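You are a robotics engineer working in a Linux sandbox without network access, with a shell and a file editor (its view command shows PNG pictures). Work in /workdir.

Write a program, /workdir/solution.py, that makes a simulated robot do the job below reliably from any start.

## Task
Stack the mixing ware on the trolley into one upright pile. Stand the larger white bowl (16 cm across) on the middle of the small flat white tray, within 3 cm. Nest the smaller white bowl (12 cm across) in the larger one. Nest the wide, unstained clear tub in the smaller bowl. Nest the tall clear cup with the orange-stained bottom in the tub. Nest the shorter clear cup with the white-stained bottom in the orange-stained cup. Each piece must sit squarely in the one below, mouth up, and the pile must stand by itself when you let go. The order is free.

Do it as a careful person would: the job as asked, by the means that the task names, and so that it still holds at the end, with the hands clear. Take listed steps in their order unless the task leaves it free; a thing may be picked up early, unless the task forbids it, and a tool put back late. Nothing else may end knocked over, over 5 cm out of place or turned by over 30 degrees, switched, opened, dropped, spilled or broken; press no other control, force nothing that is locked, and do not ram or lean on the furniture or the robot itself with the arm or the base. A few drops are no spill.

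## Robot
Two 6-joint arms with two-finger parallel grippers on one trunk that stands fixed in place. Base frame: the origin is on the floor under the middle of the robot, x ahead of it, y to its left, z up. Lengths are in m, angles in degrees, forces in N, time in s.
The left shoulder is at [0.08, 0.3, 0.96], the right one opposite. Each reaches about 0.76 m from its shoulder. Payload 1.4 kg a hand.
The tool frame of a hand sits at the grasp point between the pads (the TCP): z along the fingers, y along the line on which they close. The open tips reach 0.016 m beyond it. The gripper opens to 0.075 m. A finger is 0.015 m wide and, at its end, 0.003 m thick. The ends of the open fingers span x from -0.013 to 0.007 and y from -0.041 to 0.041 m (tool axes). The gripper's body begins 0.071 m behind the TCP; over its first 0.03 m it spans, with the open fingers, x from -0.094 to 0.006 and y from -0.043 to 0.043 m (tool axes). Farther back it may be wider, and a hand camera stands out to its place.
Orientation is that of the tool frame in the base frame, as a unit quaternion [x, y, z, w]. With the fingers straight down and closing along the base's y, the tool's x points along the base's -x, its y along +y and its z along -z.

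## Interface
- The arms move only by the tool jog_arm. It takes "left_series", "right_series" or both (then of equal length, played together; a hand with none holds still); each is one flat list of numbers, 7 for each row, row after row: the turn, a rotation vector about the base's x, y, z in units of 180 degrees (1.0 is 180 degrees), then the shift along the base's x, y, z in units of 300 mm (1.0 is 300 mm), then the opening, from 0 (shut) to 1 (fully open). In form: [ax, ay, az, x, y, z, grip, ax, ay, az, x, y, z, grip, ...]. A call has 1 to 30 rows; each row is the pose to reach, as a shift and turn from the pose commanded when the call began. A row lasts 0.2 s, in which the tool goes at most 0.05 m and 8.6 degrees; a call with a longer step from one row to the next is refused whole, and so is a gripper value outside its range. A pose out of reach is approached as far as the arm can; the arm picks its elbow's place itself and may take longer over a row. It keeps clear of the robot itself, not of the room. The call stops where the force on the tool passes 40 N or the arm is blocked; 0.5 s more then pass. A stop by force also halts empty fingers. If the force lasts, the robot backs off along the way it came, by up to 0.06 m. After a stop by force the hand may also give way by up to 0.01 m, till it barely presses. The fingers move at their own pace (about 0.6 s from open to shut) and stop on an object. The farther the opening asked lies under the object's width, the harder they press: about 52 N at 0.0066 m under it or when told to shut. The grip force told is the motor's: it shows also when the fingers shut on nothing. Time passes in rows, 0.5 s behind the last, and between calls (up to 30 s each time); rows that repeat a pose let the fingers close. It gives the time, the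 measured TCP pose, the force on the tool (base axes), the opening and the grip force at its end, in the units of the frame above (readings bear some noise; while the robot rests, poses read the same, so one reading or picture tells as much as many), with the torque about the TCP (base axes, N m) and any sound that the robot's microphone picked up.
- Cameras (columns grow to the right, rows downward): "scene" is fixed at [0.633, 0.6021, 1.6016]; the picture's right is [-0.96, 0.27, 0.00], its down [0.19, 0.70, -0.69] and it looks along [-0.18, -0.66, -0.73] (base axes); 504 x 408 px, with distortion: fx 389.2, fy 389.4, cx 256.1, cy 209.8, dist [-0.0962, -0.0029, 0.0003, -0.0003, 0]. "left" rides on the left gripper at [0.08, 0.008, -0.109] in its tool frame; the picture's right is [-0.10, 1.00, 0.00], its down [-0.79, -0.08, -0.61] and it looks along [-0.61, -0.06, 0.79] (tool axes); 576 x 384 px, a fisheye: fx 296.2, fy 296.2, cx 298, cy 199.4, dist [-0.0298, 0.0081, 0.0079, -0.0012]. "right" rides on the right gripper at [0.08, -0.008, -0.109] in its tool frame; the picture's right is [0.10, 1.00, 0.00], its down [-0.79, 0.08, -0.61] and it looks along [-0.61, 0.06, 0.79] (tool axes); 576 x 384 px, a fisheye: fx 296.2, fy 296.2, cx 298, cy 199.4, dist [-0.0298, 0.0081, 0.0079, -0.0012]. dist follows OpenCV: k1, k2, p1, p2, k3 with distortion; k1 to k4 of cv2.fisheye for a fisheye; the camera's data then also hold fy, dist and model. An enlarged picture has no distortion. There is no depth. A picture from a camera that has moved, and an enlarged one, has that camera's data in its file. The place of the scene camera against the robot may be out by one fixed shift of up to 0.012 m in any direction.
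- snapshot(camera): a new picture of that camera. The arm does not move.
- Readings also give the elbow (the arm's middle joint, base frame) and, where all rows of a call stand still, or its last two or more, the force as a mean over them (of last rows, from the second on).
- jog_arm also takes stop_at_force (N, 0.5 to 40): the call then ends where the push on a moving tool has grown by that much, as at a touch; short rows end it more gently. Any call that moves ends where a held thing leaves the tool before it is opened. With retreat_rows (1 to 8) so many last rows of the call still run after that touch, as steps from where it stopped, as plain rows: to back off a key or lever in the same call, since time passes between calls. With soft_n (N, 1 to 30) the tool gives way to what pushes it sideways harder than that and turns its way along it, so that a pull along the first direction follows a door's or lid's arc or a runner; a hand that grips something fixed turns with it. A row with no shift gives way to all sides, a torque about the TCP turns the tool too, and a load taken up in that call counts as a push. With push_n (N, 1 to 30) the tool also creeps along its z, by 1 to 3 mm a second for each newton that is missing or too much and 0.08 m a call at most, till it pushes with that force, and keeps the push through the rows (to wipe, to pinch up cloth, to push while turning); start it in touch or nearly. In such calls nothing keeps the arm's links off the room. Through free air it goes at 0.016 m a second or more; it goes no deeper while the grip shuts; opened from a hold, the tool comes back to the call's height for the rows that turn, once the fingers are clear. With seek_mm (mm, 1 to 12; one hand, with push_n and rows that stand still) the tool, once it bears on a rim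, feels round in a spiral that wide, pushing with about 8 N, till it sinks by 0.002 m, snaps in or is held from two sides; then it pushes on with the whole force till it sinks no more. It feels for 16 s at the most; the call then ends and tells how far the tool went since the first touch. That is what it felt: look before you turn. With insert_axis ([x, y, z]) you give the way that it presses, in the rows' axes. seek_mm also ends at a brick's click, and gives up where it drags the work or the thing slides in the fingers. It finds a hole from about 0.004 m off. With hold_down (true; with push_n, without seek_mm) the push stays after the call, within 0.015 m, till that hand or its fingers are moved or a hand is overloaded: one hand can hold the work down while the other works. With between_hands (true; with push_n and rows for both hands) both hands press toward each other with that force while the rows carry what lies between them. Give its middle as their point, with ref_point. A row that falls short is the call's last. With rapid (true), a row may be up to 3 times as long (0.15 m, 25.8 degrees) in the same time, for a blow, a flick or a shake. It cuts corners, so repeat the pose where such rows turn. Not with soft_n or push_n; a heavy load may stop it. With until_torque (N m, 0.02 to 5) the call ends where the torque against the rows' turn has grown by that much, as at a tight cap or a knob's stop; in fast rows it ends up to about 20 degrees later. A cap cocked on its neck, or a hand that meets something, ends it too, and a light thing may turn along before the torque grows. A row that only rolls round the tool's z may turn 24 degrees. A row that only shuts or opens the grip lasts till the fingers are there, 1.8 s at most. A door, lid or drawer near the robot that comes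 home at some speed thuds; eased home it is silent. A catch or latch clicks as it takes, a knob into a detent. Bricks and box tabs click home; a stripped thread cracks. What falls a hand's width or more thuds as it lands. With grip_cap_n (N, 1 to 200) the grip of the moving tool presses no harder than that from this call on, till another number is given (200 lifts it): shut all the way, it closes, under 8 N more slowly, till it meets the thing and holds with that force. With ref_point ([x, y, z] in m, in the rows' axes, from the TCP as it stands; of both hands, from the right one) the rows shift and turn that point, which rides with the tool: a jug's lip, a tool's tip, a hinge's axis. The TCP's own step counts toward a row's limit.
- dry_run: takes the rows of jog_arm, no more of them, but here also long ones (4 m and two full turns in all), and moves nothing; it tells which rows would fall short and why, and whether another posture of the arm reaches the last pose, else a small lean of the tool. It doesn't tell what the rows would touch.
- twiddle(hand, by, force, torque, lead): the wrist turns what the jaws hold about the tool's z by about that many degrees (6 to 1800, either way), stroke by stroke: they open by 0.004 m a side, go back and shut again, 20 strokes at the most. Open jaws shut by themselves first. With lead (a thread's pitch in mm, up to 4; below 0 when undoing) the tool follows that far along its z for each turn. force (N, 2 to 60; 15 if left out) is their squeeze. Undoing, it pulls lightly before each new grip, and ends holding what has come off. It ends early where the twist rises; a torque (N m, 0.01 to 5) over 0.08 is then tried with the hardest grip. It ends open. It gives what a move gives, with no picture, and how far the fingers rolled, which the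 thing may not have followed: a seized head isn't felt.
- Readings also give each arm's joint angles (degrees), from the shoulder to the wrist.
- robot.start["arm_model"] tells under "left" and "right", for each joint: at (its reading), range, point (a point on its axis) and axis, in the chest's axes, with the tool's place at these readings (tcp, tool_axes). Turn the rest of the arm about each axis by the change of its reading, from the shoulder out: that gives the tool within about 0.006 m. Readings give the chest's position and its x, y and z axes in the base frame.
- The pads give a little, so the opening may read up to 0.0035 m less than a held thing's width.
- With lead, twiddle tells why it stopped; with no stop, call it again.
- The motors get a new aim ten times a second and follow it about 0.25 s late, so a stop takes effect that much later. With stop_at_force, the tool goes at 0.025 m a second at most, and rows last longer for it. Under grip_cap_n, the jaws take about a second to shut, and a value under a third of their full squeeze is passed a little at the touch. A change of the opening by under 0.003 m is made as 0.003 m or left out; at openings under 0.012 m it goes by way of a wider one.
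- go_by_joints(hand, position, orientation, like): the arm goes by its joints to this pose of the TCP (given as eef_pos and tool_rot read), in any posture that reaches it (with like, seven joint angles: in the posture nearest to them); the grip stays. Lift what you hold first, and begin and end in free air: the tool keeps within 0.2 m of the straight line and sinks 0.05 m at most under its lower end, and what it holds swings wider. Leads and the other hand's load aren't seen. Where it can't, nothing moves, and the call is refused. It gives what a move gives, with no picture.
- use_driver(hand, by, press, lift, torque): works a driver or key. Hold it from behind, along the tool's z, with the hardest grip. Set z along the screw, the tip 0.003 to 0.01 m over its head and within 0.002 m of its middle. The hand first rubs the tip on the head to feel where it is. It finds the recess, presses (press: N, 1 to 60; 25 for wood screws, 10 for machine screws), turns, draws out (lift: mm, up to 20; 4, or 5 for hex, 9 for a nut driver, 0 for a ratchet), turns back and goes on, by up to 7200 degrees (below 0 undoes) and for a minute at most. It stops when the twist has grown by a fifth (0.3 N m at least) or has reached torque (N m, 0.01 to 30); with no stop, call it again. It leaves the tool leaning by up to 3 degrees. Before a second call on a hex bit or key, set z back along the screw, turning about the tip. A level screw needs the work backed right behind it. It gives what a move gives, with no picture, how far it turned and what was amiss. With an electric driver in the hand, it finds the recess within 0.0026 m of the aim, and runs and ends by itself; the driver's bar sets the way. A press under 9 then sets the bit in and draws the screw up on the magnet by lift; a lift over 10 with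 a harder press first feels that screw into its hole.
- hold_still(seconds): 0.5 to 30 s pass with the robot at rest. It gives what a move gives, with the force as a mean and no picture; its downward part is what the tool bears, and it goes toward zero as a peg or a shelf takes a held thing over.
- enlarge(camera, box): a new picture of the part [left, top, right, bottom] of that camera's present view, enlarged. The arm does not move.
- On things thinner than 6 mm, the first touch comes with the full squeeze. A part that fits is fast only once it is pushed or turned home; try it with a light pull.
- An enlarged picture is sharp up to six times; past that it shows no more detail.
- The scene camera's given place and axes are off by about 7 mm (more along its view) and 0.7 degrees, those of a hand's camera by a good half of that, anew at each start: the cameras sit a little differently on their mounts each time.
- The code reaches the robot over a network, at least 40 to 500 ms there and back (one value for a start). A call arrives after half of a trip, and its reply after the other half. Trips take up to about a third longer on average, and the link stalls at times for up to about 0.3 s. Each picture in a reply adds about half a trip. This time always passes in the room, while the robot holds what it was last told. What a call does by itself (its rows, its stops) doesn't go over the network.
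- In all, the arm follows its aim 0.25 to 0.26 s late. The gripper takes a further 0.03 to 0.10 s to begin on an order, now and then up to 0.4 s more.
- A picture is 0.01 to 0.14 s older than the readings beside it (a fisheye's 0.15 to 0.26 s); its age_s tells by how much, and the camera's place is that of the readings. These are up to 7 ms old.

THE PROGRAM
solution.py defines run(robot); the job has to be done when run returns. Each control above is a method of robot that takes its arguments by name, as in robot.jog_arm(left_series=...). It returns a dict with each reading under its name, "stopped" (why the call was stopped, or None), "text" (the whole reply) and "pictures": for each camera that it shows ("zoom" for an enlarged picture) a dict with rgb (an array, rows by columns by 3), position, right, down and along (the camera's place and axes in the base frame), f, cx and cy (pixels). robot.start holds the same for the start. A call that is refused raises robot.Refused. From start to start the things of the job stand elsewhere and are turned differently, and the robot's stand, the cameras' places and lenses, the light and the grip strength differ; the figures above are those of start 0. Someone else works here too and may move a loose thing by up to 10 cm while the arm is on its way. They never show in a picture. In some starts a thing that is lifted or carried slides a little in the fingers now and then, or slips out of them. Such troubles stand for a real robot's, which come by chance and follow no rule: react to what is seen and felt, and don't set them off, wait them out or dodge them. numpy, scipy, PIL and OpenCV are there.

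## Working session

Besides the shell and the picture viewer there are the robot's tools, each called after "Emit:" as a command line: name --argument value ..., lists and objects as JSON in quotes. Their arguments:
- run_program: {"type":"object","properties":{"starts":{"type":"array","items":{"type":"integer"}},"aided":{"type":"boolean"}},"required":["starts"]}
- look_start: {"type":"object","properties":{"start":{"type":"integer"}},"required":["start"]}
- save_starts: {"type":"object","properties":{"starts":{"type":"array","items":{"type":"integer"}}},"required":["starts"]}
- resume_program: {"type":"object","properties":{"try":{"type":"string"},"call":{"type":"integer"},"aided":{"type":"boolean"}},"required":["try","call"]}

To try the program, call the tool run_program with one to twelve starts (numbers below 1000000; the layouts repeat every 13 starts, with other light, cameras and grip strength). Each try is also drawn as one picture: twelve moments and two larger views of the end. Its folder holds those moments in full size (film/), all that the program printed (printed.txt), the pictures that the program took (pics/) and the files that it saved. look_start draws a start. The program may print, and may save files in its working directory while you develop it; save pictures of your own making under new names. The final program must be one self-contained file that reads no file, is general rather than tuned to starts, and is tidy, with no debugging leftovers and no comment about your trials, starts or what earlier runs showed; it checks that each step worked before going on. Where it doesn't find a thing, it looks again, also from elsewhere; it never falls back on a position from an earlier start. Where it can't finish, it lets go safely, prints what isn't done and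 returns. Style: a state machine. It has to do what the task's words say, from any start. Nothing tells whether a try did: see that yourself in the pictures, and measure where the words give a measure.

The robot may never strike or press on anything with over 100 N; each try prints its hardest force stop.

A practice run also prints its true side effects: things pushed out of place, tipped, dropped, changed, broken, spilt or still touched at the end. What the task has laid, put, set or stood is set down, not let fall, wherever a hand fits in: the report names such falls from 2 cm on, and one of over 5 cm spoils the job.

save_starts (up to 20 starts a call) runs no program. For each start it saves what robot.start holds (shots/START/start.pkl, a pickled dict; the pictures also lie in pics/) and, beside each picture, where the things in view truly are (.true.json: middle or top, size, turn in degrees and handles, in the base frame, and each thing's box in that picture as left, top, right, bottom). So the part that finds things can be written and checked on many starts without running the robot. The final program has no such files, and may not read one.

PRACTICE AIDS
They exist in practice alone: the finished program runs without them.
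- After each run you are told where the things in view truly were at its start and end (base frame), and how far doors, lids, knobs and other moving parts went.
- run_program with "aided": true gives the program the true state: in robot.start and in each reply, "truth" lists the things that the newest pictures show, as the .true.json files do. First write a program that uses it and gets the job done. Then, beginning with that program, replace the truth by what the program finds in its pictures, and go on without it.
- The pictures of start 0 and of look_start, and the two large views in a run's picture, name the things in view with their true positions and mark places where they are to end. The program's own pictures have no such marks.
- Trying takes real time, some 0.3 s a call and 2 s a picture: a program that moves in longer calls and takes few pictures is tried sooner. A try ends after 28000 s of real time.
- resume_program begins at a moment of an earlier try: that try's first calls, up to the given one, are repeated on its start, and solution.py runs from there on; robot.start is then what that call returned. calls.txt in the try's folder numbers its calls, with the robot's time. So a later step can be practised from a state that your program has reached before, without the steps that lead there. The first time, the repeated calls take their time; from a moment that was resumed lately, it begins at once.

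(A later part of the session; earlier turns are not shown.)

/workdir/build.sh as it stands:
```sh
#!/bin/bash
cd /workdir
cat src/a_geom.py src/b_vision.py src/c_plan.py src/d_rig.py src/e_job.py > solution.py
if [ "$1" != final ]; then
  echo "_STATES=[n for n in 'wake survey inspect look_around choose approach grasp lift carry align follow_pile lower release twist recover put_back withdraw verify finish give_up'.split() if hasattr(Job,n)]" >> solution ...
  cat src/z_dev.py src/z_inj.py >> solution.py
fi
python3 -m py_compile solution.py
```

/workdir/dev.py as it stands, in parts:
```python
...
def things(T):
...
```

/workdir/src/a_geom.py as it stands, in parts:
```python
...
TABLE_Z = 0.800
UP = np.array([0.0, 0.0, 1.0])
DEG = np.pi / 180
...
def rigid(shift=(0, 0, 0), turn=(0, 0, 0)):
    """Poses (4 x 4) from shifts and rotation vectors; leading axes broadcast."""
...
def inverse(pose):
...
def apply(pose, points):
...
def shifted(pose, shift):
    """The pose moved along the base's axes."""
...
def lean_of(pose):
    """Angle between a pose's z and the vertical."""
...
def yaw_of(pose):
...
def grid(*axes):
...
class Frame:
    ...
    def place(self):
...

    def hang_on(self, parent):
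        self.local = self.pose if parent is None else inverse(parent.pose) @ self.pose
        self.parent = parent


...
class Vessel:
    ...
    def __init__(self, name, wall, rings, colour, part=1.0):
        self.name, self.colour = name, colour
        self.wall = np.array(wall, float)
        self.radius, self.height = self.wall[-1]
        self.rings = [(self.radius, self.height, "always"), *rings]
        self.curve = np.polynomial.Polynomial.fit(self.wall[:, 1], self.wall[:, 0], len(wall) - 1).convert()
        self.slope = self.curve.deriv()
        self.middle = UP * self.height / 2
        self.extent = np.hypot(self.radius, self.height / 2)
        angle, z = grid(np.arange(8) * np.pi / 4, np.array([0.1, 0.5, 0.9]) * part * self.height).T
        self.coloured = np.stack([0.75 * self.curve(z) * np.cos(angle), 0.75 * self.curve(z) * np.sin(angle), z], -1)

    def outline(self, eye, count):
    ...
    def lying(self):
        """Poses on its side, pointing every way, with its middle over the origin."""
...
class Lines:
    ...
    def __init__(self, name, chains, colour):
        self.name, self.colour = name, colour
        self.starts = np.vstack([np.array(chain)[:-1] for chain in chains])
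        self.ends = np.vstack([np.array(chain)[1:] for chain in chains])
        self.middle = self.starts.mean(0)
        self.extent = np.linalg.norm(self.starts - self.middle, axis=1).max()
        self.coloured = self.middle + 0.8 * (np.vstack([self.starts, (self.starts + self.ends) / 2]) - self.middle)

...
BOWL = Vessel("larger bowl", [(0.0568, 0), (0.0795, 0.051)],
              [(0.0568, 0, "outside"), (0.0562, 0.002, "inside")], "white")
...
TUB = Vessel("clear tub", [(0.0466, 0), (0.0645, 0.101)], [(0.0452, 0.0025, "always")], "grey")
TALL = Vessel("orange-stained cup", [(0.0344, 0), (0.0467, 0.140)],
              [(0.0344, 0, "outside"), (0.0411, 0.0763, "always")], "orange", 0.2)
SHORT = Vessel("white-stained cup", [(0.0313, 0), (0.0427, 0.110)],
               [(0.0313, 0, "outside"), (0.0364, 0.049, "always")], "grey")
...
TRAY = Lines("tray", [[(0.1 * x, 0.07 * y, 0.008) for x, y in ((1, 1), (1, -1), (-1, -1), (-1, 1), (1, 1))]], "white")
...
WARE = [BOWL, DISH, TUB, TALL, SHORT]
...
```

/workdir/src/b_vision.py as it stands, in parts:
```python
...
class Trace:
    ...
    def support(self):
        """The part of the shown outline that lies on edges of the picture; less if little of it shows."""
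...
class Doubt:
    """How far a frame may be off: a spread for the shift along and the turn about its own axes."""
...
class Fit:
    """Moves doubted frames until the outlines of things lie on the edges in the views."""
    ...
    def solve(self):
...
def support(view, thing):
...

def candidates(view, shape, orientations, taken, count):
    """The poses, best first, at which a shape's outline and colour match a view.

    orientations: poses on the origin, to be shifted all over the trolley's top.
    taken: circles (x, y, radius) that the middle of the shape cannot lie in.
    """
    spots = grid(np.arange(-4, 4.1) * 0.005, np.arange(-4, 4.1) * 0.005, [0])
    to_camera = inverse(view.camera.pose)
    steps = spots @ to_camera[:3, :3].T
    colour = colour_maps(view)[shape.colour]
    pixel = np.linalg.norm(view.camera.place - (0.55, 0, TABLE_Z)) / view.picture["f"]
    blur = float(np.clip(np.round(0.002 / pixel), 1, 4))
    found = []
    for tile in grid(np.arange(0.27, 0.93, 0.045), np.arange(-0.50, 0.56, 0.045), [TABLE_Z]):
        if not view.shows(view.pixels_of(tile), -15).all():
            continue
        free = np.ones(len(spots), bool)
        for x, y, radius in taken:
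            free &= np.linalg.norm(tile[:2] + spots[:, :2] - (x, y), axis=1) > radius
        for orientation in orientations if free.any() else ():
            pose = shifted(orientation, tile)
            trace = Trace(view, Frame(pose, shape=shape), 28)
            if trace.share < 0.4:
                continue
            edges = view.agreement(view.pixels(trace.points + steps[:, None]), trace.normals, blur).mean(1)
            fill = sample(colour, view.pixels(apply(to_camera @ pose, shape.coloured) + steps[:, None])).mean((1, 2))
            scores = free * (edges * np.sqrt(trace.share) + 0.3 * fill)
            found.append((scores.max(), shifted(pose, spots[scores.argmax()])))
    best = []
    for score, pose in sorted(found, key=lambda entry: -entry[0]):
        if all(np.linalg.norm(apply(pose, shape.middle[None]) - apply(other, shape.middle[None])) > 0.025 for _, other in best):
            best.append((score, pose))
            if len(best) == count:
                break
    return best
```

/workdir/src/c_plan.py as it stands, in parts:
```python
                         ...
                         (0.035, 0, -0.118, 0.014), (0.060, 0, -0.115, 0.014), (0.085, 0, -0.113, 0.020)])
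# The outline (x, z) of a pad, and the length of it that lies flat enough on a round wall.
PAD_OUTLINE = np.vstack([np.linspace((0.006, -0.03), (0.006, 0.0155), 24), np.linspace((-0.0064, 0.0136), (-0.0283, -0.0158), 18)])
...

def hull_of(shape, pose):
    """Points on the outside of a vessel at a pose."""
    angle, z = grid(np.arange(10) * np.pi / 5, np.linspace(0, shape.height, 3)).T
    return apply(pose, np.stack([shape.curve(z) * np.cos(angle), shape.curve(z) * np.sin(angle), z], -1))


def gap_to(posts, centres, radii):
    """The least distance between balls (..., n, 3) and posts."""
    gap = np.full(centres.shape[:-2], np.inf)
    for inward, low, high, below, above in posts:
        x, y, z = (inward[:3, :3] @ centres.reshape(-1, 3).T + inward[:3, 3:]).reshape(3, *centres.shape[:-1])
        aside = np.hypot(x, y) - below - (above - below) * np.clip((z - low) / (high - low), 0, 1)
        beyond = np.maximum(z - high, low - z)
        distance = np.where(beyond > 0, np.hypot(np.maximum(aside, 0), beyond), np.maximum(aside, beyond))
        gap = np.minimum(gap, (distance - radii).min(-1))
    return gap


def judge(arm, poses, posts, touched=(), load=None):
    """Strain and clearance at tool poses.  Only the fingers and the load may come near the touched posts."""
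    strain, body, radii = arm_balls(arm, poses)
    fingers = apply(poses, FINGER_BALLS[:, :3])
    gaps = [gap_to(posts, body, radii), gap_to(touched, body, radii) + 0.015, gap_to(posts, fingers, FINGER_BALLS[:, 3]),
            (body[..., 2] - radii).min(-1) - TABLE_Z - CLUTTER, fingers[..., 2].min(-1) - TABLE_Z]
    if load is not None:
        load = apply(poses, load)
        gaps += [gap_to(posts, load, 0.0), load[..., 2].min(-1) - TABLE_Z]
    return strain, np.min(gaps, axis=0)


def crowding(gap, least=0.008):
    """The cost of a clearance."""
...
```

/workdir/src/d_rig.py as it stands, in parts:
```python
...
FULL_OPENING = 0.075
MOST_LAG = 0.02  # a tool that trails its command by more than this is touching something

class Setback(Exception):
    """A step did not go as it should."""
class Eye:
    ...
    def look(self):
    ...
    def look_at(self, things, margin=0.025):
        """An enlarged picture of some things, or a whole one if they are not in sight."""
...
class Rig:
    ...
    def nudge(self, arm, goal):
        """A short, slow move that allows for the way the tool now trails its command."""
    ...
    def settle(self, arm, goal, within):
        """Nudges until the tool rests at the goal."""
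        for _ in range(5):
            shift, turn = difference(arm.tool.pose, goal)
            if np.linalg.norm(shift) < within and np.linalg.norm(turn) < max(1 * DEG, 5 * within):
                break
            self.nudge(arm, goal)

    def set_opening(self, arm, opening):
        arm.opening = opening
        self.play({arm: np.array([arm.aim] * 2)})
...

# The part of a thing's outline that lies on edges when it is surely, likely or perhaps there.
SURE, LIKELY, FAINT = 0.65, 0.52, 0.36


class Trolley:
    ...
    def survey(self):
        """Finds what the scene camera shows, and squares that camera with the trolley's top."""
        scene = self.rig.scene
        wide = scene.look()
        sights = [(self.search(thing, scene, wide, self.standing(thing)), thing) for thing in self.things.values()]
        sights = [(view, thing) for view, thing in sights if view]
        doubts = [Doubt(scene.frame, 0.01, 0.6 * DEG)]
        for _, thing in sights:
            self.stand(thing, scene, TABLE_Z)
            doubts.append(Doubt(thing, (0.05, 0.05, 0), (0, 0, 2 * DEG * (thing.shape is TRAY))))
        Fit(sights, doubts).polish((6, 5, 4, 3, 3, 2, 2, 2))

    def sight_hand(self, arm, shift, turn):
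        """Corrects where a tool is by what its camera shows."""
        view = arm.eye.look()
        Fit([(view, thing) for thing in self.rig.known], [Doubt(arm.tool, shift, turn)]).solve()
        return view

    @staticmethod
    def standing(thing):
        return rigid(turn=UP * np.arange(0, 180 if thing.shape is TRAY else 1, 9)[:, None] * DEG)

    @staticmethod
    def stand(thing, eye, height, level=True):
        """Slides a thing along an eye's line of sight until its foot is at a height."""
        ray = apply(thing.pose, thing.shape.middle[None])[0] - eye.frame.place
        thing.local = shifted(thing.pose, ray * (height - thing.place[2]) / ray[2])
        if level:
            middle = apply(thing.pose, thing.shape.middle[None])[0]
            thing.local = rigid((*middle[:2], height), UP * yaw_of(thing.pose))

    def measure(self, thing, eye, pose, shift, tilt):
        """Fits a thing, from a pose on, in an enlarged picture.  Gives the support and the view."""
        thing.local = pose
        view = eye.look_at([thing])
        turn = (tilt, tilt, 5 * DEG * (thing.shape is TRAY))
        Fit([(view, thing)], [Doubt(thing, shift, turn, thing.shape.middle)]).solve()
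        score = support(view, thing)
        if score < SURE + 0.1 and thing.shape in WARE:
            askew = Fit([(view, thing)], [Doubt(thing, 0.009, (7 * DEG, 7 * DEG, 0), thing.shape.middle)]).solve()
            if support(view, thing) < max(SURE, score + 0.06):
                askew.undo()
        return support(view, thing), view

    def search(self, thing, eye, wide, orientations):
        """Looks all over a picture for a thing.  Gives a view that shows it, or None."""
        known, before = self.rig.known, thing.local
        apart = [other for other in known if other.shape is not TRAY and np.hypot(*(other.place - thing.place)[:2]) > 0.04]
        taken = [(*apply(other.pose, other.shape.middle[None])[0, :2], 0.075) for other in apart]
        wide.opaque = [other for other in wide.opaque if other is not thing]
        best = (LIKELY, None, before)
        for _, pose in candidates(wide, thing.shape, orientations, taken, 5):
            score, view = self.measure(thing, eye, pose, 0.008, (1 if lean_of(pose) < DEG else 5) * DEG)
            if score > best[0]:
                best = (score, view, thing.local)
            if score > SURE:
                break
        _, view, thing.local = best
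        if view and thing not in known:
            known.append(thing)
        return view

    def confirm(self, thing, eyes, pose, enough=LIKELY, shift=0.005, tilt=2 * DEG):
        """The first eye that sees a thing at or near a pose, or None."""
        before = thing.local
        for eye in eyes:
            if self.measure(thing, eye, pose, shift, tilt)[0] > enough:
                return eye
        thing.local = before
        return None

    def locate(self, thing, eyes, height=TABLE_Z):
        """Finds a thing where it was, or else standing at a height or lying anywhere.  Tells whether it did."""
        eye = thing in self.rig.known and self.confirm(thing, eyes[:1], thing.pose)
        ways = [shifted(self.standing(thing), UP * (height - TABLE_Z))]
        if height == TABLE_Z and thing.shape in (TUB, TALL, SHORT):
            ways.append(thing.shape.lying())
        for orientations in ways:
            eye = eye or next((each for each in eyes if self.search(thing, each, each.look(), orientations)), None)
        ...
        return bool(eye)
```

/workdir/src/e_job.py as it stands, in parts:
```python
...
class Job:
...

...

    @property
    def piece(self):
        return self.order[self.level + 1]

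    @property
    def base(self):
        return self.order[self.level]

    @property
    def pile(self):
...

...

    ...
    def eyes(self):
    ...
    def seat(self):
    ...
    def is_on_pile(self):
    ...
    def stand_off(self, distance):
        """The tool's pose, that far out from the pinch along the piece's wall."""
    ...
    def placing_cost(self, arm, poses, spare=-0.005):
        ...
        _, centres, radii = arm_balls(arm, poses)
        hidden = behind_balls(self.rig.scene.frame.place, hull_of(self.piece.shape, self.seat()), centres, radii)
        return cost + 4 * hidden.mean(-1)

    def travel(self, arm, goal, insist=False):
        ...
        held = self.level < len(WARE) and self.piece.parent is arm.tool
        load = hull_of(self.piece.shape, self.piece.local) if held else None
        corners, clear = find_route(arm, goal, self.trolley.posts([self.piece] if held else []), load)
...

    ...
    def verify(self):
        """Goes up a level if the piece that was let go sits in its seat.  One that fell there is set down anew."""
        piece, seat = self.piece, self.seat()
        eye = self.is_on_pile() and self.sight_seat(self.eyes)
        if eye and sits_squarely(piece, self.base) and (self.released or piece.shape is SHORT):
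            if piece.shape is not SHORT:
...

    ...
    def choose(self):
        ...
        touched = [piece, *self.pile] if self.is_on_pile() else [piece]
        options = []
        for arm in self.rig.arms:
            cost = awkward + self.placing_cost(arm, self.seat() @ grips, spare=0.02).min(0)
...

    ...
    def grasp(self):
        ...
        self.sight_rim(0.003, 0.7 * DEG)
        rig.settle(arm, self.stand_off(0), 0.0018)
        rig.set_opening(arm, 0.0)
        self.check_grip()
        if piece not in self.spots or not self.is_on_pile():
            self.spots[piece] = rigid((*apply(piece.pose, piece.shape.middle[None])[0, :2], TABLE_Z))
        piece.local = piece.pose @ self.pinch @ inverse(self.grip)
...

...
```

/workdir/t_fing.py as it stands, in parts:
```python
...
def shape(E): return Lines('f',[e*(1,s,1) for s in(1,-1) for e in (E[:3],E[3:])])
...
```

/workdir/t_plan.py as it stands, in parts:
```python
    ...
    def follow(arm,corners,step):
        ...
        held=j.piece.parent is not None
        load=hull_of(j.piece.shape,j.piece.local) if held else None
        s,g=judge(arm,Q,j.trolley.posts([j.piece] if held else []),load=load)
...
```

View /workdir/v/a.png

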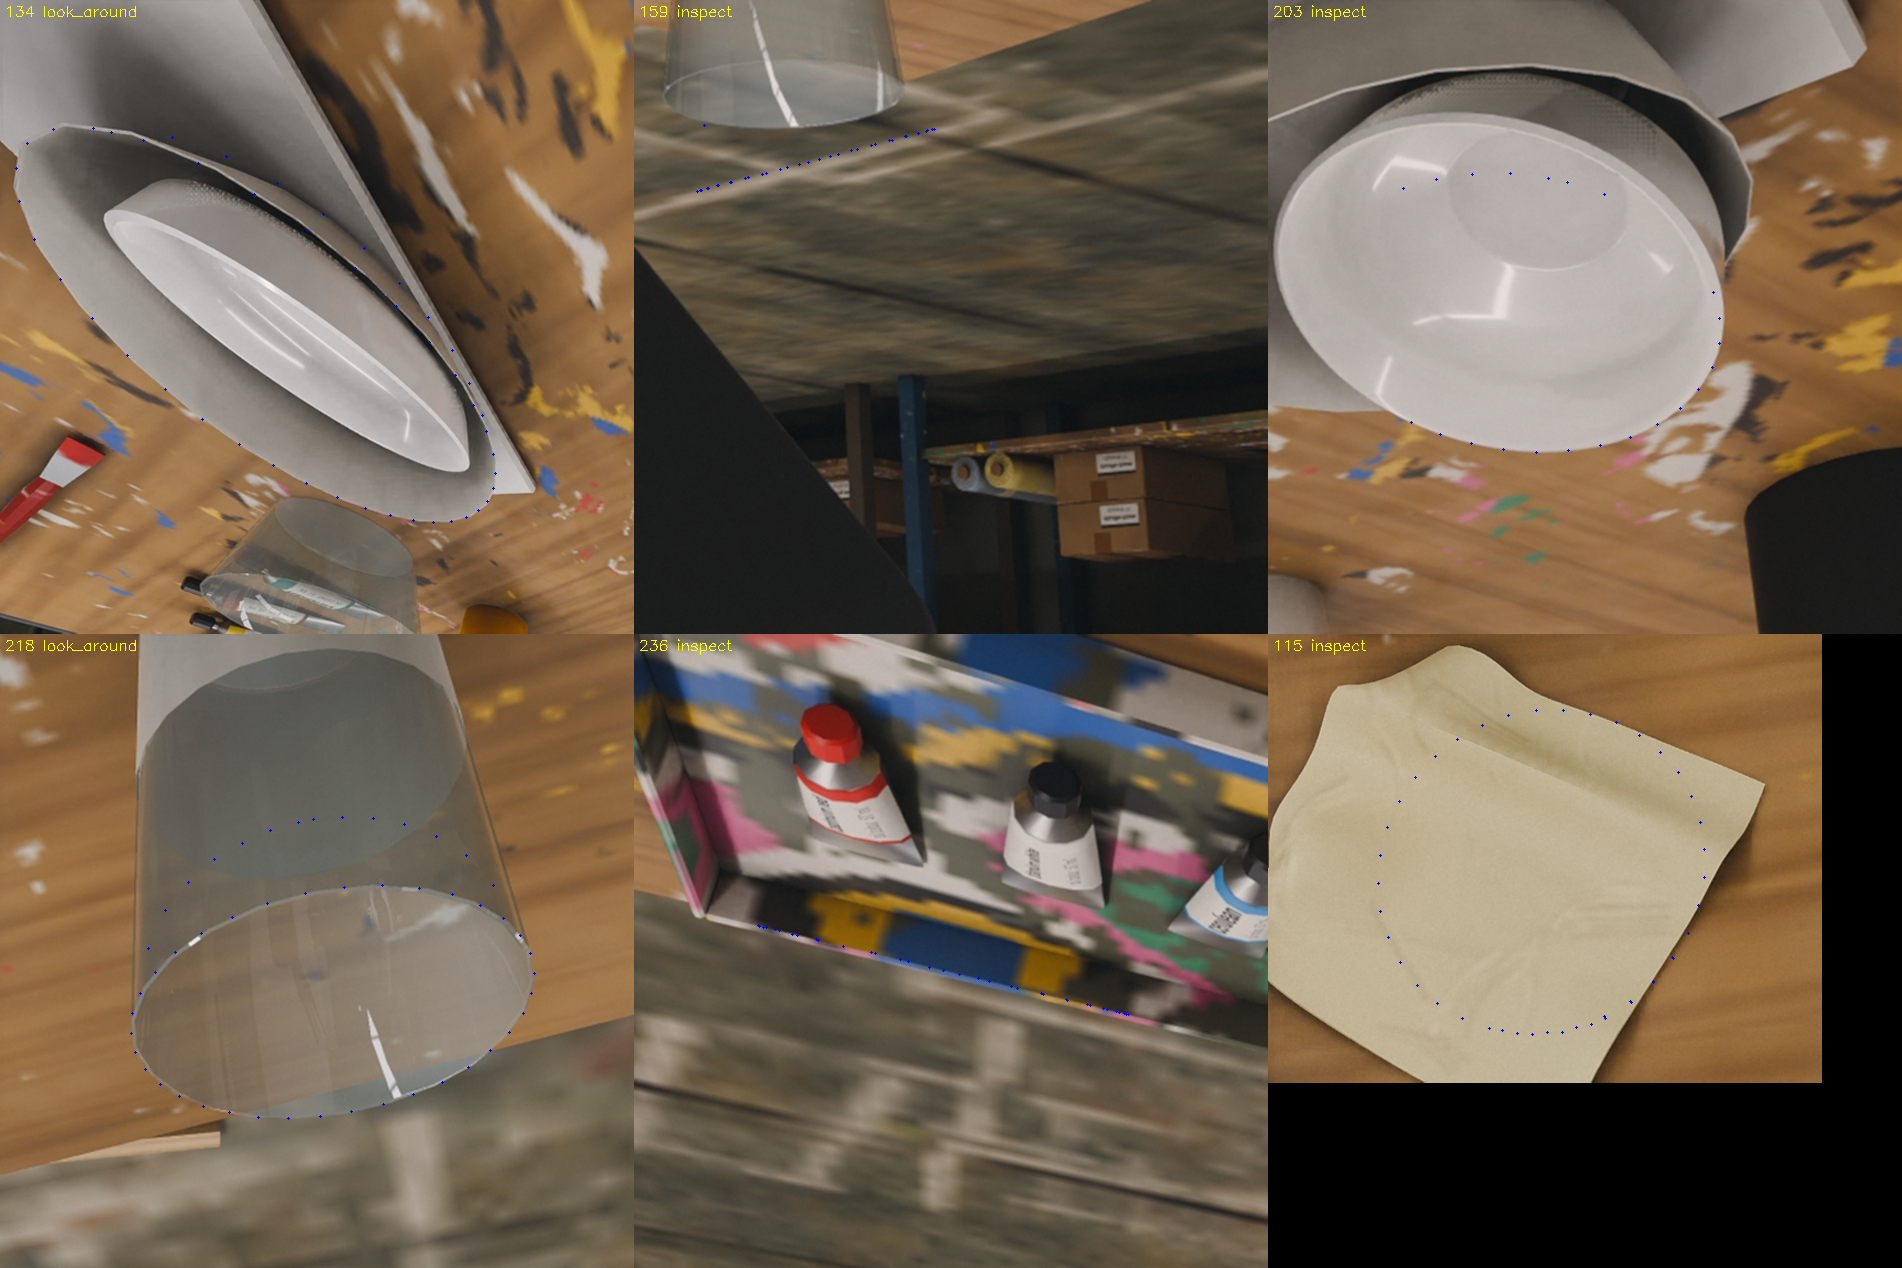

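```bash
cd /workdir; python3 - <<'E'
def sub(f,a,b,n=1):
    s=open(f).read(); assert s.count(a)>=1,(f,a); open(f,'w').write(s.replace(a,b,n))
A='src/a_geom.py'; C='src/c_plan.py'; D='src/d_rig.py'; J='src/e_job.py'
sub(A,'''        angle, z = grid(np.arange(8) * np.pi / 4, np.array([0.1, 0.5, 0.9]) * part * self.height).T
        self.coloured = np.stack([0.75 * self.curve(z) * np.cos(angle), 0.75 * self.curve(z) * np.sin(angle), z], -1)
''','''        self.hull = self.circles(10, np.array([0, 0.5, 1]))
        self.coloured = self.circles(8, np.array([0.1, 0.5, 0.9]) * part) * (0.75, 0.75, 1)

    def circles(self, count, parts):
        """Points round the wall at parts of its height."""
        angle, z = grid(np.arange(count) * 2 * np.pi / count, parts * self.height).T
        return np.stack([self.curve(z) * np.cos(angle), self.curve(z) * np.sin(angle), z], -1)
''')
sub(A,'''        self.extent = np.hypot(self.radius, self.height / 2)
''','')
sub(A,'''        self.extent = np.linalg.norm(self.starts - self.middle, axis=1).max()
''','''        self.hull = self.starts
''')
sub(A,'''    def hang_on(self, parent):''','''    @property
    def middle(self):
        return apply(self.pose, self.shape.middle[None])[0]

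    @property
    def lowest(self):
        return apply(self.pose, self.shape.hull)[:, 2].min()

    def hang_on(self, parent):''')
s=open(C).read(); a=s.index('def hull_of'); b=s.index('def gap_to'); s=s[:a]+s[b:]
s=s.replace('''def judge(''','''def gap_to_wall(thing, points):
    """The least distance between points (..., n, 3) and the wall of a vessel."""
    x, y, z = np.moveaxis(apply(inverse(thing.pose), points), -1, 0)
    below = np.minimum(z, thing.shape.height)
    return np.hypot(np.hypot(x, y) - thing.shape.curve(below) + 0.003, z - below).min(-1) - 0.005


def judge(''')
s=s.replace('''# The outline (x, z) of a pad''','''# The backs of the fingers' ends when they are just open enough to pass over a rim.
FINGER_BACKS = np.array([(0, side * y, z) for side in (1, -1) for y, z in ((0.013, 0.014), (0.015, 0.0))])
# The outline (x, z) of a pad''')
open(C,'w').write(s)
sub(J,'hull_of(self.piece.shape, self.seat())','apply(self.seat(), self.piece.shape.hull)')
sub(J,'hull_of(self.piece.shape, self.piece.local)','apply(self.piece.local, self.piece.shape.hull)')
sub('t_plan.py','hull_of(j.piece.shape,j.piece.local)','apply(j.piece.local,j.piece.shape.hull)')
sub(J,'apply(piece.pose, piece.shape.middle[None])[0, :2]','piece.middle[:2]')
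sub(J,'''        options = []
''','''        if self.level and self.is_on_pile():
            awkward = awkward + crowding(gap_to_wall(self.base, apply(poses, FINGER_BACKS)), least=0.001)
        options = []
''')
sub(J,"(self.released or piece.shape is SHORT)","(self.released or piece.shape is not BOWL)")
sub(J,'''"""Goes up a level if the piece that was let go sits in its seat.  One that fell there is set down anew."""''','''"""Goes up a level if the piece sits in its seat.  A bowl that fell on the tray is set down anew."""''')
sub(J,'''        rig.settle(arm, self.stand_off(0), 0.0018)
''','''        if rig.settle(arm, self.stand_off(0), 0.0018) > 0.009:
            raise Setback(f"the fingers do not get over the rim of the {piece.shape.name}")
''')
sub(D,'''MOST_LAG = 0.02 ''','''MOST_LAG = 0.03 ''')
sub(D,'''        """Nudges until the tool rests at the goal."""''','''        """Nudges until the tool rests at the goal.  Gives how far off it stays."""''')
sub(D,'''            self.nudge(arm, goal)

''','''            self.nudge(arm, goal)
        return np.linalg.norm(goal[:3, 3] - arm.tool.place)

''')
s=open(D).read(); a=s.index('    @staticmethod\n    def stand(thing')
s=s[:a]+'''    @staticmethod
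    def stand(thing, eye, height, level=True):
        """Slides a thing along an eye's line of sight until its foot is at a height."""
        ray = thing.middle - eye.frame.place
        thing.local = shifted(thing.pose, ray * (height - thing.place[2]) / ray[2])
        if level:
            thing.local = rigid((*thing.middle[:2], height), UP * yaw_of(thing.pose))

    def measure(self, thing, eye, pose, shift, tilt):
        """Fits a thing, from a pose on, in an enlarged picture.  Gives the support and the view."""
        thing.local = pose
        view = eye.look_at([thing])
        turn = (tilt, tilt, 5 * DEG * (thing.shape is TRAY))
        Fit([(view, thing)], [Doubt(thing, shift, turn, thing.shape.middle)]).solve()
        return support(view, thing), view

    def measure_askew(self, thing, eye, view, height):
        """Fits a thing that may lean on something, with its lowest point at a height."""
        Fit([(view, thing)], [Doubt(thing, 0.005, (7 * DEG, 7 * DEG, 0), thing.shape.middle)]).solve()
        self.stand(thing, eye, height + thing.place[2] - thing.lowest, level=False)
        return self.measure(thing, eye, thing.pose, 0.005, 2 * DEG)

    def search(self, thing, eye, wide, orientations, height=TABLE_Z, slack=SLACK):
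        """Looks all over a picture for a thing that rests at a height.  Gives a view that shows it, or None."""
        known = self.rig.known
        taken = [other.middle[:2] for other in known
                 if other.shape is not TRAY and np.hypot(*(other.place - thing.place)[:2]) > 0.04]
        wide.opaque = [other for other in wide.opaque if other is not thing]
        best = (LIKELY, None, thing.local)
        for pose in candidates(wide, thing.shape, shifted(orientations, UP * (height - TABLE_Z)), taken):
            upright = lean_of(pose) < DEG
            score, view = self.measure(thing, eye, pose, 0.008, (1 if upright else 5) * DEG)
            if score > best[0] and is_resting(thing, height, slack):
                best = (score, view, thing.local)
            if thing.shape in WARE and score > FAINT and (best[0] < CLEAR or not upright):
                score, view = self.measure_askew(thing, eye, view, height)
                if score > max(SURE, best[0] - 0.02) and is_resting(thing, height, slack):
                    best = (score, view, thing.local)
            if best[0] > SURE:
                break
        _, view, thing.local = best
        if view and thing not in known:
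            known.append(thing)
        return view

    def confirm(self, thing, eyes, pose, enough=LIKELY, shift=0.005, tilt=2 * DEG):
        """The first eye that sees a thing at or near a pose, or None."""
        before = thing.local
        for eye in eyes:
            score, _ = self.measure(thing, eye, pose, shift, tilt)
            if score > enough and abs(thing.place[2] - pose[2, 3]) < SLACK:
                return eye
        thing.local = before
        return None

    def locate(self, thing, eyes, height=TABLE_Z):
        """Finds a thing where it was, or else standing at a height or lying anywhere.  Tells whether it did."""
        eye = thing in self.rig.known and self.confirm(thing, eyes[:1], thing.pose, (LIKELY + SURE) / 2)
        ways = [self.standing(thing)]
        if height == TABLE_Z and thing.shape in (TUB, TALL, SHORT):
            ways.append(thing.shape.lying())
        for way in ways:
            eye = eye or next((each for each in eyes if self.search(thing, each, each.look(), way, height)), None)
        if eye and lean_of(thing.pose) < 4 * DEG and abs(thing.place[2] - height) < 0.008:
            self.stand(thing, eye, height, level=height == TABLE_Z)
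        return bool(eye)


'''
s=s.replace('''# The part of a thing's outline that lies on edges when it is surely, likely or perhaps there.
SURE, LIKELY, FAINT = 0.65, 0.52, 0.36
''','''# The part of a thing's outline that lies on edges when it is clearly, surely, likely or perhaps there.
CLEAR, SURE, LIKELY, FAINT = 0.75, 0.65, 0.52, 0.36
SLACK = 0.013  # how far off a measured height may be


def is_resting(thing, height, slack):
    """Whether a thing rests at a height, or on something low that lies there."""
    return -slack < thing.lowest - height < slack + 0.04
''')
s=s.replace('''        sights = [(self.search(thing, scene, wide, self.standing(thing)), thing) for thing in self.things.values()]
''','''        sights = [(self.search(thing, scene, wide, self.standing(thing), slack=4 * SLACK), thing)
                  for thing in self.things.values()]
''')
open(D,'w').write(s)
B='src/b_vision.py'
sub(B,"def candidates(view, shape, orientations, taken, count):","def candidates(view, shape, orientations, taken, count=5):")
sub(B,"    taken: circles (x, y, radius) that the middle of the shape cannot lie in.","    taken: the places (x, y) of other things.")
sub(B,'''        for x, y, radius in taken:
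            free &= np.linalg.norm(tile[:2] + spots[:, :2] - (x, y), axis=1) > radius
''','''        for place in taken:
            free &= np.linalg.norm(tile[:2] + spots[:, :2] - place, axis=1) > 0.075
''')
s=open(B).read(); a=s.index('    best = []\n    for score, pose in sorted')
s=s[:a]+'''    best = []
    for _, pose in sorted(found, key=lambda entry: -entry[0]):
        if all(np.linalg.norm(apply(pose - other, shape.middle[None])) > 0.025 for other in best):
            best.append(pose)
            if len(best) == count:
                break
    return best


'''
open(B,'w').write(s)
E
grep -n "extent\|hull_of" src/*.py; python3 t_plan.py | cut -c1-130 | head -3; python3 mkinj.py '3:0,carry,0.6;1,lower,0.3' '4:2,carry,0.45;3,carry,0.4;4,carry,0.4' && ./build.sh
```

```text
0 | l t50 s 40 41 39h 52 68 | l t24 s 19 49 33h115 66 | r t22 s 20 40 36h120 56 | r t45 s 45 36 35h205 40 | l t45 s 45 35 37h236 5
1 | l t31 s 18 40 34h 47 67 | l t24 s 19 41 40h124 55 | r t22 s 20 45 32h108 45 | r t45 s 45 40 35h190 44 | l t50 s 50 38 34h228 5
2 | l t31 s 18 47 39h 52 41 | l t24 s 19 40 40h124 48 | r t22 s 20 37 35h111 41 | r t35 s 35 41 29h177 47 | l t50 s 50 32 33h226 4
```

Emit:
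run_program --starts '[55,56,46,49,50,51]' --aided true

```text
start 55: the program ran to its end; ended at 281 s after 262 calls; force stops 0; side effects: none; picture: runs/013_start55/film.png
truly, at the start (base frame, m): mixing bowl middle [0.71, 0.0, 0.826], turned 90.0 degrees; mixing tray middle [0.416, -0.005, 0.806], turned 164.0 degrees; weighing dish middle [0.428, 0.178, 0.823], turned 100.0 degrees; clear tub middle [0.52, -0.18, 0.85], turned 90.0 degrees; mixing cup middle [0.66, -0.16, 0.87], turned 90.0 degrees; mixing cup middle [0.702, 0.236, 0.855], turned -94.0 degrees; flat brush middle [0.417, -0.376, 0.805], turned 94.0 degrees; flat brush middle [0.461, 0.336, 0.912], turned -96.0 degrees; paint tube middle [0.548, -0.284, 0.812], turned 173.0 degrees; paint tube middle [0.55, -0.364, 0.812], turned -171.0 degrees; round brush middle [0.482, 0.331, 0.906], turned -94.0 degrees; brush tin middle [0.484, 0.353, 0.862], turned 90.0 degrees; flat brush middle [0.493, 0.336, 0.898], turned -93.0 degrees; flat brush middle [0.504, 0.335, 0.905], turned -92.0 degrees; paint tube middle [0.582, -0.442, 0.812], turned -173.0 degrees; paint tube middle [0.604, -0.52, 0.812], turned 151.0 degrees
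truly, at the end (base frame, m): mixing bowl middle [0.415, -0.005, 0.838], turned 82.0 degrees; mixing tray middle [0.416, -0.005, 0.806], turned 164.0 degrees; weighing dish middle [0.414, -0.005, 0.839], turned 77.0 degrees; clear tub middle [0.413, -0.005, 0.889], turned 108.0 degrees; mixing cup middle [0.413, -0.004, 0.912], turned 80.0 degrees; mixing cup middle [0.413, -0.004, 0.917], turned -100.0 degrees; flat brush middle [0.461, 0.336, 0.912], turned -96.0 degrees; flat brush middle [0.472, 0.338, 0.896], turned -95.0 degrees; round brush middle [0.482, 0.331, 0.906], turned -94.0 degrees; flat brush middle [0.493, 0.336, 0.898], turned -93.0 degrees; flat brush middle [0.504, 0.335, 0.905], turned -92.0 degrees; brush tin middle [0.484, 0.353, 0.862], turned 90.0 degrees; flat brush middle [0.417, -0.376, 0.805], turned 94.0 degrees; paint tube middle [0.548, -0.284, 0.812], turned 173.0 degrees; paint tube middle [0.55, -0.364, 0.812], turned -171.0 degrees
SB carry 0 injected slip
SB approach 1 the smaller bowl is not where it was
SB lower 1 injected slip
Done: the pile stands 0.1 cm from the middle of the tray.

start 56: the program ran to its end; ended at 379 s after 321 calls; force stops 0; side effects: taboret cup tipped; picture: runs/013_start56/film.png
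truly, at the start (base frame, m): mixing bowl middle [0.633, 0.056, 0.826], turned 162.0 degrees; mixing tray middle [0.36, 0.069, 0.806], turned -162.0 degrees; weighing dish middle [0.42, 0.25, 0.823], turned 90.0 degrees; clear tub middle [0.42, -0.13, 0.85], turned 90.0 degrees; mixing cup middle [0.56, -0.11, 0.87], turned 90.0 degrees; mixing cup middle [0.649, 0.309, 0.855], turned -129.0 degrees; paint tube middle [0.45, -0.314, 0.812], turned -171.0 degrees; paint tube middle [0.448, -0.234, 0.812], turned 173.0 degrees; flat brush middle [0.317, -0.326, 0.805], turned 94.0 degrees; flat brush middle [0.404, 0.385, 0.905], turned -92.0 degrees; flat brush middle [0.393, 0.386, 0.898], turned -93.0 degrees; paint tube middle [0.482, -0.392, 0.812], turned -173.0 degrees; round brush middle [0.382, 0.381, 0.906], turned -94.0 degrees; brush tin middle [0.384, 0.403, 0.862], turned 90.0 degrees; paint tube middle [0.504, -0.47, 0.812], turned 151.0 degrees; paint tube middle [0.725, -0.29, 0.816], turned 176.0 degrees
truly, at the end (base frame, m): mixing bowl middle [0.36, 0.069, 0.838], turned -168.0 degrees; mixing tray middle [0.36, 0.069, 0.806], turned -162.0 degrees; weighing dish middle [0.361, 0.069, 0.839], turned 96.0 degrees; clear tub middle [0.36, 0.069, 0.889], turned 140.0 degrees; mixing cup middle [0.364, 0.07, 0.912], turned 102.0 degrees; mixing cup middle [0.589, 0.288, 0.836], turned 157.0 degrees; flat brush middle [0.361, 0.386, 0.912], turned -96.0 degrees; round brush middle [0.382, 0.381, 0.906], turned -94.0 degrees; flat brush middle [0.372, 0.388, 0.896], turned -95.0 degrees; flat brush middle [0.404, 0.385, 0.905], turned -92.0 degrees; flat brush middle [0.393, 0.386, 0.898], turned -93.0 degrees; flat brush middle [0.317, -0.326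, 0.805], turned 94.0 degrees; brush tin middle [0.384, 0.403, 0.862], turned 90.0 degrees; paint tube middle [0.45, -0.314, 0.812], turned -171.0 degrees; paint tube middle [0.448, -0.234, 0.812], turned 173.0 degrees; paint tube middle [0.482, -0.392, 0.812], turned -173.0 degrees
SB approach 2 the clear tub is not where it was
SB carry 2 injected slip
SB carry 3 injected slip
SB carry 4 injected slip
SB choose 4 no hand can take the white-stained cup
SB choose 4 no hand can take the white-stained cup
SB choose 4 no hand can take the white-stained cup
SB choose 4 no hand can take the white-stained cup
SB choose 4 no hand can take the white-stained cup
SB choose 4 no hand can take the white-stained cup
Stopped: no hand can take the white-stained cup.
Not done: the white-stained cup does not sit in its place on the orange-stained cup.

start 46: the program ran to its end; ended at 217 s after 223 calls; force stops 0; side effects: none; picture: runs/013_start46/film.png
truly, at the start (base frame, m): mixing bowl middle [0.734, 0.033, 0.826], turned -85.0 degrees; mixing tray middle [0.494, 0.016, 0.806], turned -163.0 degrees; weighing dish middle [0.52, 0.2, 0.823], turned 90.0 degrees; clear tub middle [0.52, -0.18, 0.85], turned 90.0 degrees; mixing cup middle [0.66, -0.16, 0.87], turned 90.0 degrees; mixing cup middle [0.705, 0.218, 0.855], turned -113.0 degrees; flat brush middle [0.417, -0.376, 0.805], turned 94.0 degrees; flat brush middle [0.461, 0.336, 0.912], turned -96.0 degrees; paint tube middle [0.548, -0.284, 0.812], turned 173.0 degrees; flat brush middle [0.472, 0.338, 0.896], turned -95.0 degrees; paint tube middle [0.55, -0.364, 0.812], turned -171.0 degrees; round brush middle [0.482, 0.331, 0.906], turned -94.0 degrees; brush tin middle [0.484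, 0.353, 0.862], turned 90.0 degrees; flat brush middle [0.493, 0.336, 0.898], turned -93.0 degrees; flat brush middle [0.504, 0.335, 0.905], turned -92.0 degrees; paint tube middle [0.582, -0.442, 0.812], turned -173.0 degrees
truly, at the end (base frame, m): mixing bowl middle [0.493, 0.014, 0.838], turned -84.0 degrees; mixing tray middle [0.494, 0.016, 0.806], turned -163.0 degrees; weighing dish middle [0.495, 0.015, 0.839], turned 65.0 degrees; clear tub middle [0.495, 0.015, 0.889], turned 120.0 degrees; mixing cup middle [0.497, 0.021, 0.913], turned 122.0 degrees; mixing cup middle [0.497, 0.021, 0.917], turned -130.0 degrees; flat brush middle [0.461, 0.336, 0.912], turned -96.0 degrees; flat brush middle [0.472, 0.338, 0.896], turned -95.0 degrees; round brush middle [0.482, 0.331, 0.906], turned -94.0 degrees; flat brush middle [0.493, 0.336, 0.898], turned -93.0 degrees; flat brush middle [0.504, 0.335, 0.905], turned -92.0 degrees; brush tin middle [0.484, 0.353, 0.862], turned 90.0 degrees; flat brush middle [0.417, -0.376, 0.805], turned 94.0 degrees; paint tube middle [0.548, -0.284, 0.812], turned 173.0 degrees; paint tube middle [0.55, -0.364, 0.812], turned -171.0 degrees
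SB approach 1 the smaller bowl is not where it was
twist 4
Done: the pile stands 0.2 cm from the middle of the tray.

start 49: the program ran to its end; ended at 283 s after 225 calls; force stops 0; side effects: none; picture: runs/013_start49/film.png
truly, at the start (base frame, m): mixing bowl middle [0.582, -0.003, 0.826], turned -77.0 degrees; mixing tray middle [0.381, 0.009, 0.806], turned -88.0 degrees; weighing dish middle [0.429, 0.19, 0.823], turned -91.0 degrees; clear tub middle [0.42, -0.18, 0.85], turned 90.0 degrees; mixing cup middle [0.56, -0.16, 0.87], turned 90.0 degrees; mixing cup middle [0.584, 0.163, 0.855], turned -88.0 degrees; paint tube middle [0.448, -0.284, 0.812], turned 173.0 degrees; flat brush middle [0.404, 0.335, 0.905], turned -92.0 degrees; paint tube middle [0.45, -0.364, 0.812], turned -171.0 degrees; flat brush middle [0.393, 0.336, 0.898], turned -93.0 degrees; round brush middle [0.382, 0.331, 0.906], turned -94.0 degrees; brush tin middle [0.384, 0.353, 0.862], turned 90.0 degrees; flat brush middle [0.372, 0.338, 0.896], turned -95.0 degrees; flat brush middle [0.317, -0.376, 0.805], turned 94.0 degrees; flat brush middle [0.361, 0.336, 0.912], turned -96.0 degrees; paint tube middle [0.482, -0.442, 0.812], turned -173.0 degrees
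truly, at the end (base frame, m): mixing bowl middle [0.381, 0.008, 0.838], turned -87.0 degrees; mixing tray middle [0.381, 0.009, 0.806], turned -88.0 degrees; weighing dish middle [0.382, 0.006, 0.839], turned -89.0 degrees; clear tub middle [0.381, 0.006, 0.889], turned 89.0 degrees; mixing cup middle [0.382, 0.006, 0.912], turned 123.0 degrees; mixing cup middle [0.382, 0.006, 0.917], turned -57.0 degrees; flat brush middle [0.361, 0.336, 0.912], turned -96.0 degrees; round brush middle [0.382, 0.331, 0.906], turned -94.0 degrees; flat brush middle [0.372, 0.338, 0.896], turned -95.0 degrees; flat brush middle [0.393, 0.336, 0.898], turned -93.0 degrees; flat brush middle [0.404, 0.335, 0.905], turned -92.0 degrees; brush tin middle [0.384, 0.353, 0.862], turned 90.0 degrees; flat brush middle [0.317, -0.376, 0.805], turned 94.0 degrees; paint tube middle [0.448, -0.284, 0.812], turned 173.0 degrees; paint tube middle [0.45, -0.364, 0.812], turned -171.0 degrees; paint tube middle [0.482, -0.442, 0.812], turned -173.0 degrees
twist 4
Done: the pile stands 0.1 cm from the middle of the tray.

start 50: the program ran to its end; ended at 188 s after 211 calls; force stops 0; side effects: none; picture: runs/013_start50/film.png
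truly, at the start (base frame, m): mixing bowl middle [0.714, 0.017, 0.826], turned 95.0 degrees; mixing tray middle [0.486, 0.008, 0.806], turned 23.0 degrees; weighing dish middle [0.536, 0.194, 0.823], turned -90.0 degrees; clear tub middle [0.52, -0.18, 0.85], turned 90.0 degrees; mixing cup middle [0.66, -0.16, 0.87], turned 90.0 degrees; mixing cup middle [0.725, 0.188, 0.855], turned -110.0 degrees; flat brush middle [0.417, -0.376, 0.805], turned 94.0 degrees; flat brush middle [0.461, 0.336, 0.912], turned -96.0 degrees; paint tube middle [0.548, -0.284, 0.812], turned 173.0 degrees; flat brush middle [0.472, 0.338, 0.896], turned -95.0 degrees; paint tube middle [0.55, -0.364, 0.812], turned -171.0 degrees; round brush middle [0.482, 0.331, 0.906], turned -94.0 degrees; brush tin middle [0.484, 0.353, 0.862], turned 90.0 degrees; flat brush middle [0.493, 0.336, 0.898], turned -93.0 degrees; flat brush middle [0.504, 0.335, 0.905], turned -92.0 degrees; paint tube middle [0.582, -0.442, 0.812], turned -173.0 degrees
truly, at the end (base frame, m): mixing bowl middle [0.484, 0.007, 0.838], turned 104.0 degrees; mixing tray middle [0.486, 0.008, 0.806], turned 23.0 degrees; weighing dish middle [0.485, 0.006, 0.839], turned -88.0 degrees; clear tub middle [0.485, 0.006, 0.889], turned 120.0 degrees; mixing cup middle [0.487, 0.007, 0.912], turned 110.0 degrees; mixing cup middle [0.487, 0.007, 0.917], turned -106.0 degrees; flat brush middle [0.461, 0.336, 0.912], turned -96.0 degrees; flat brush middle [0.472, 0.338, 0.896], turned -95.0 degrees; round brush middle [0.482, 0.331, 0.906], turned -94.0 degrees; flat brush middle [0.493, 0.336, 0.898], turned -93.0 degrees; flat brush middle [0.504, 0.335, 0.905], turned -92.0 degrees; brush tin middle [0.484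, 0.353, 0.862], turned 90.0 degrees; flat brush middle [0.417, -0.376, 0.805], turned 94.0 degrees; paint tube middle [0.548, -0.284, 0.812], turned 173.0 degrees; paint tube middle [0.55, -0.364, 0.812], turned -171.0 degrees
Done: the pile stands 0.2 cm from the middle of the tray.

start 51: the program ran to its end; ended at 217 s after 201 calls; force stops 0; side effects: none; picture: runs/013_start51/film.png
truly, at the start (base frame, m): mixing bowl middle [0.657, 0.081, 0.826], turned 4.0 degrees; mixing tray middle [0.428, 0.117, 0.806], turned -15.0 degrees; weighing dish middle [0.506, 0.282, 0.823], turned 0.0 degrees; clear tub middle [0.47, -0.08, 0.85], turned 90.0 degrees; mixing cup middle [0.61, -0.06, 0.87], turned 90.0 degrees; mixing cup middle [0.659, 0.224, 0.855], turned -5.0 degrees; flat brush middle [0.367, -0.276, 0.805], turned 94.0 degrees; paint tube middle [0.5, -0.264, 0.812], turned -171.0 degrees; round brush middle [0.432, 0.431, 0.906], turned -94.0 degrees; flat brush middle [0.411, 0.436, 0.912], turned -96.0 degrees; flat brush middle [0.422, 0.438, 0.896], turned -95.0 degrees; flat brush middle [0.443, 0.436, 0.898], turned -93.0 degrees; flat brush middle [0.454, 0.435, 0.905], turned -92.0 degrees; paint tube middle [0.532, -0.342, 0.812], turned -173.0 degrees; brush tin middle [0.434, 0.453, 0.862], turned 90.0 degrees; paint tube middle [0.498, -0.184, 0.812], turned 173.0 degrees
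truly, at the end (base frame, m): mixing bowl middle [0.428, 0.119, 0.838], turned 5.0 degrees; mixing tray middle [0.428, 0.117, 0.806], turned -15.0 degrees; weighing dish middle [0.43, 0.118, 0.839], turned -22.0 degrees; clear tub middle [0.43, 0.119, 0.889], turned 90.0 degrees; mixing cup middle [0.431, 0.12, 0.912], turned 109.0 degrees; mixing cup middle [0.431, 0.12, 0.917], turned 1.0 degrees; flat brush middle [0.411, 0.436, 0.912], turned -96.0 degrees; round brush middle [0.432, 0.431, 0.906], turned -94.0 degrees; flat brush middle [0.422, 0.438, 0.896], turned -95.0 degrees; flat brush middle [0.443, 0.436, 0.898], turned -93.0 degrees; flat brush middle [0.454, 0.435, 0.905], turned -92.0 degrees; flat brush middle [0.367, -0.276, 0.805], turned 94.0 degrees; brush tin middle [0.434, 0.453, 0.862], turned 90.0 degrees; paint tube middle [0.5, -0.264, 0.812], turned -171.0 degrees; paint tube middle [0.498, -0.184, 0.812], turned 173.0 degrees; paint tube middle [0.532, -0.342, 0.812], turned -173.0 degrees
Done: the pile stands 0.3 cm from the middle of the tray.
```

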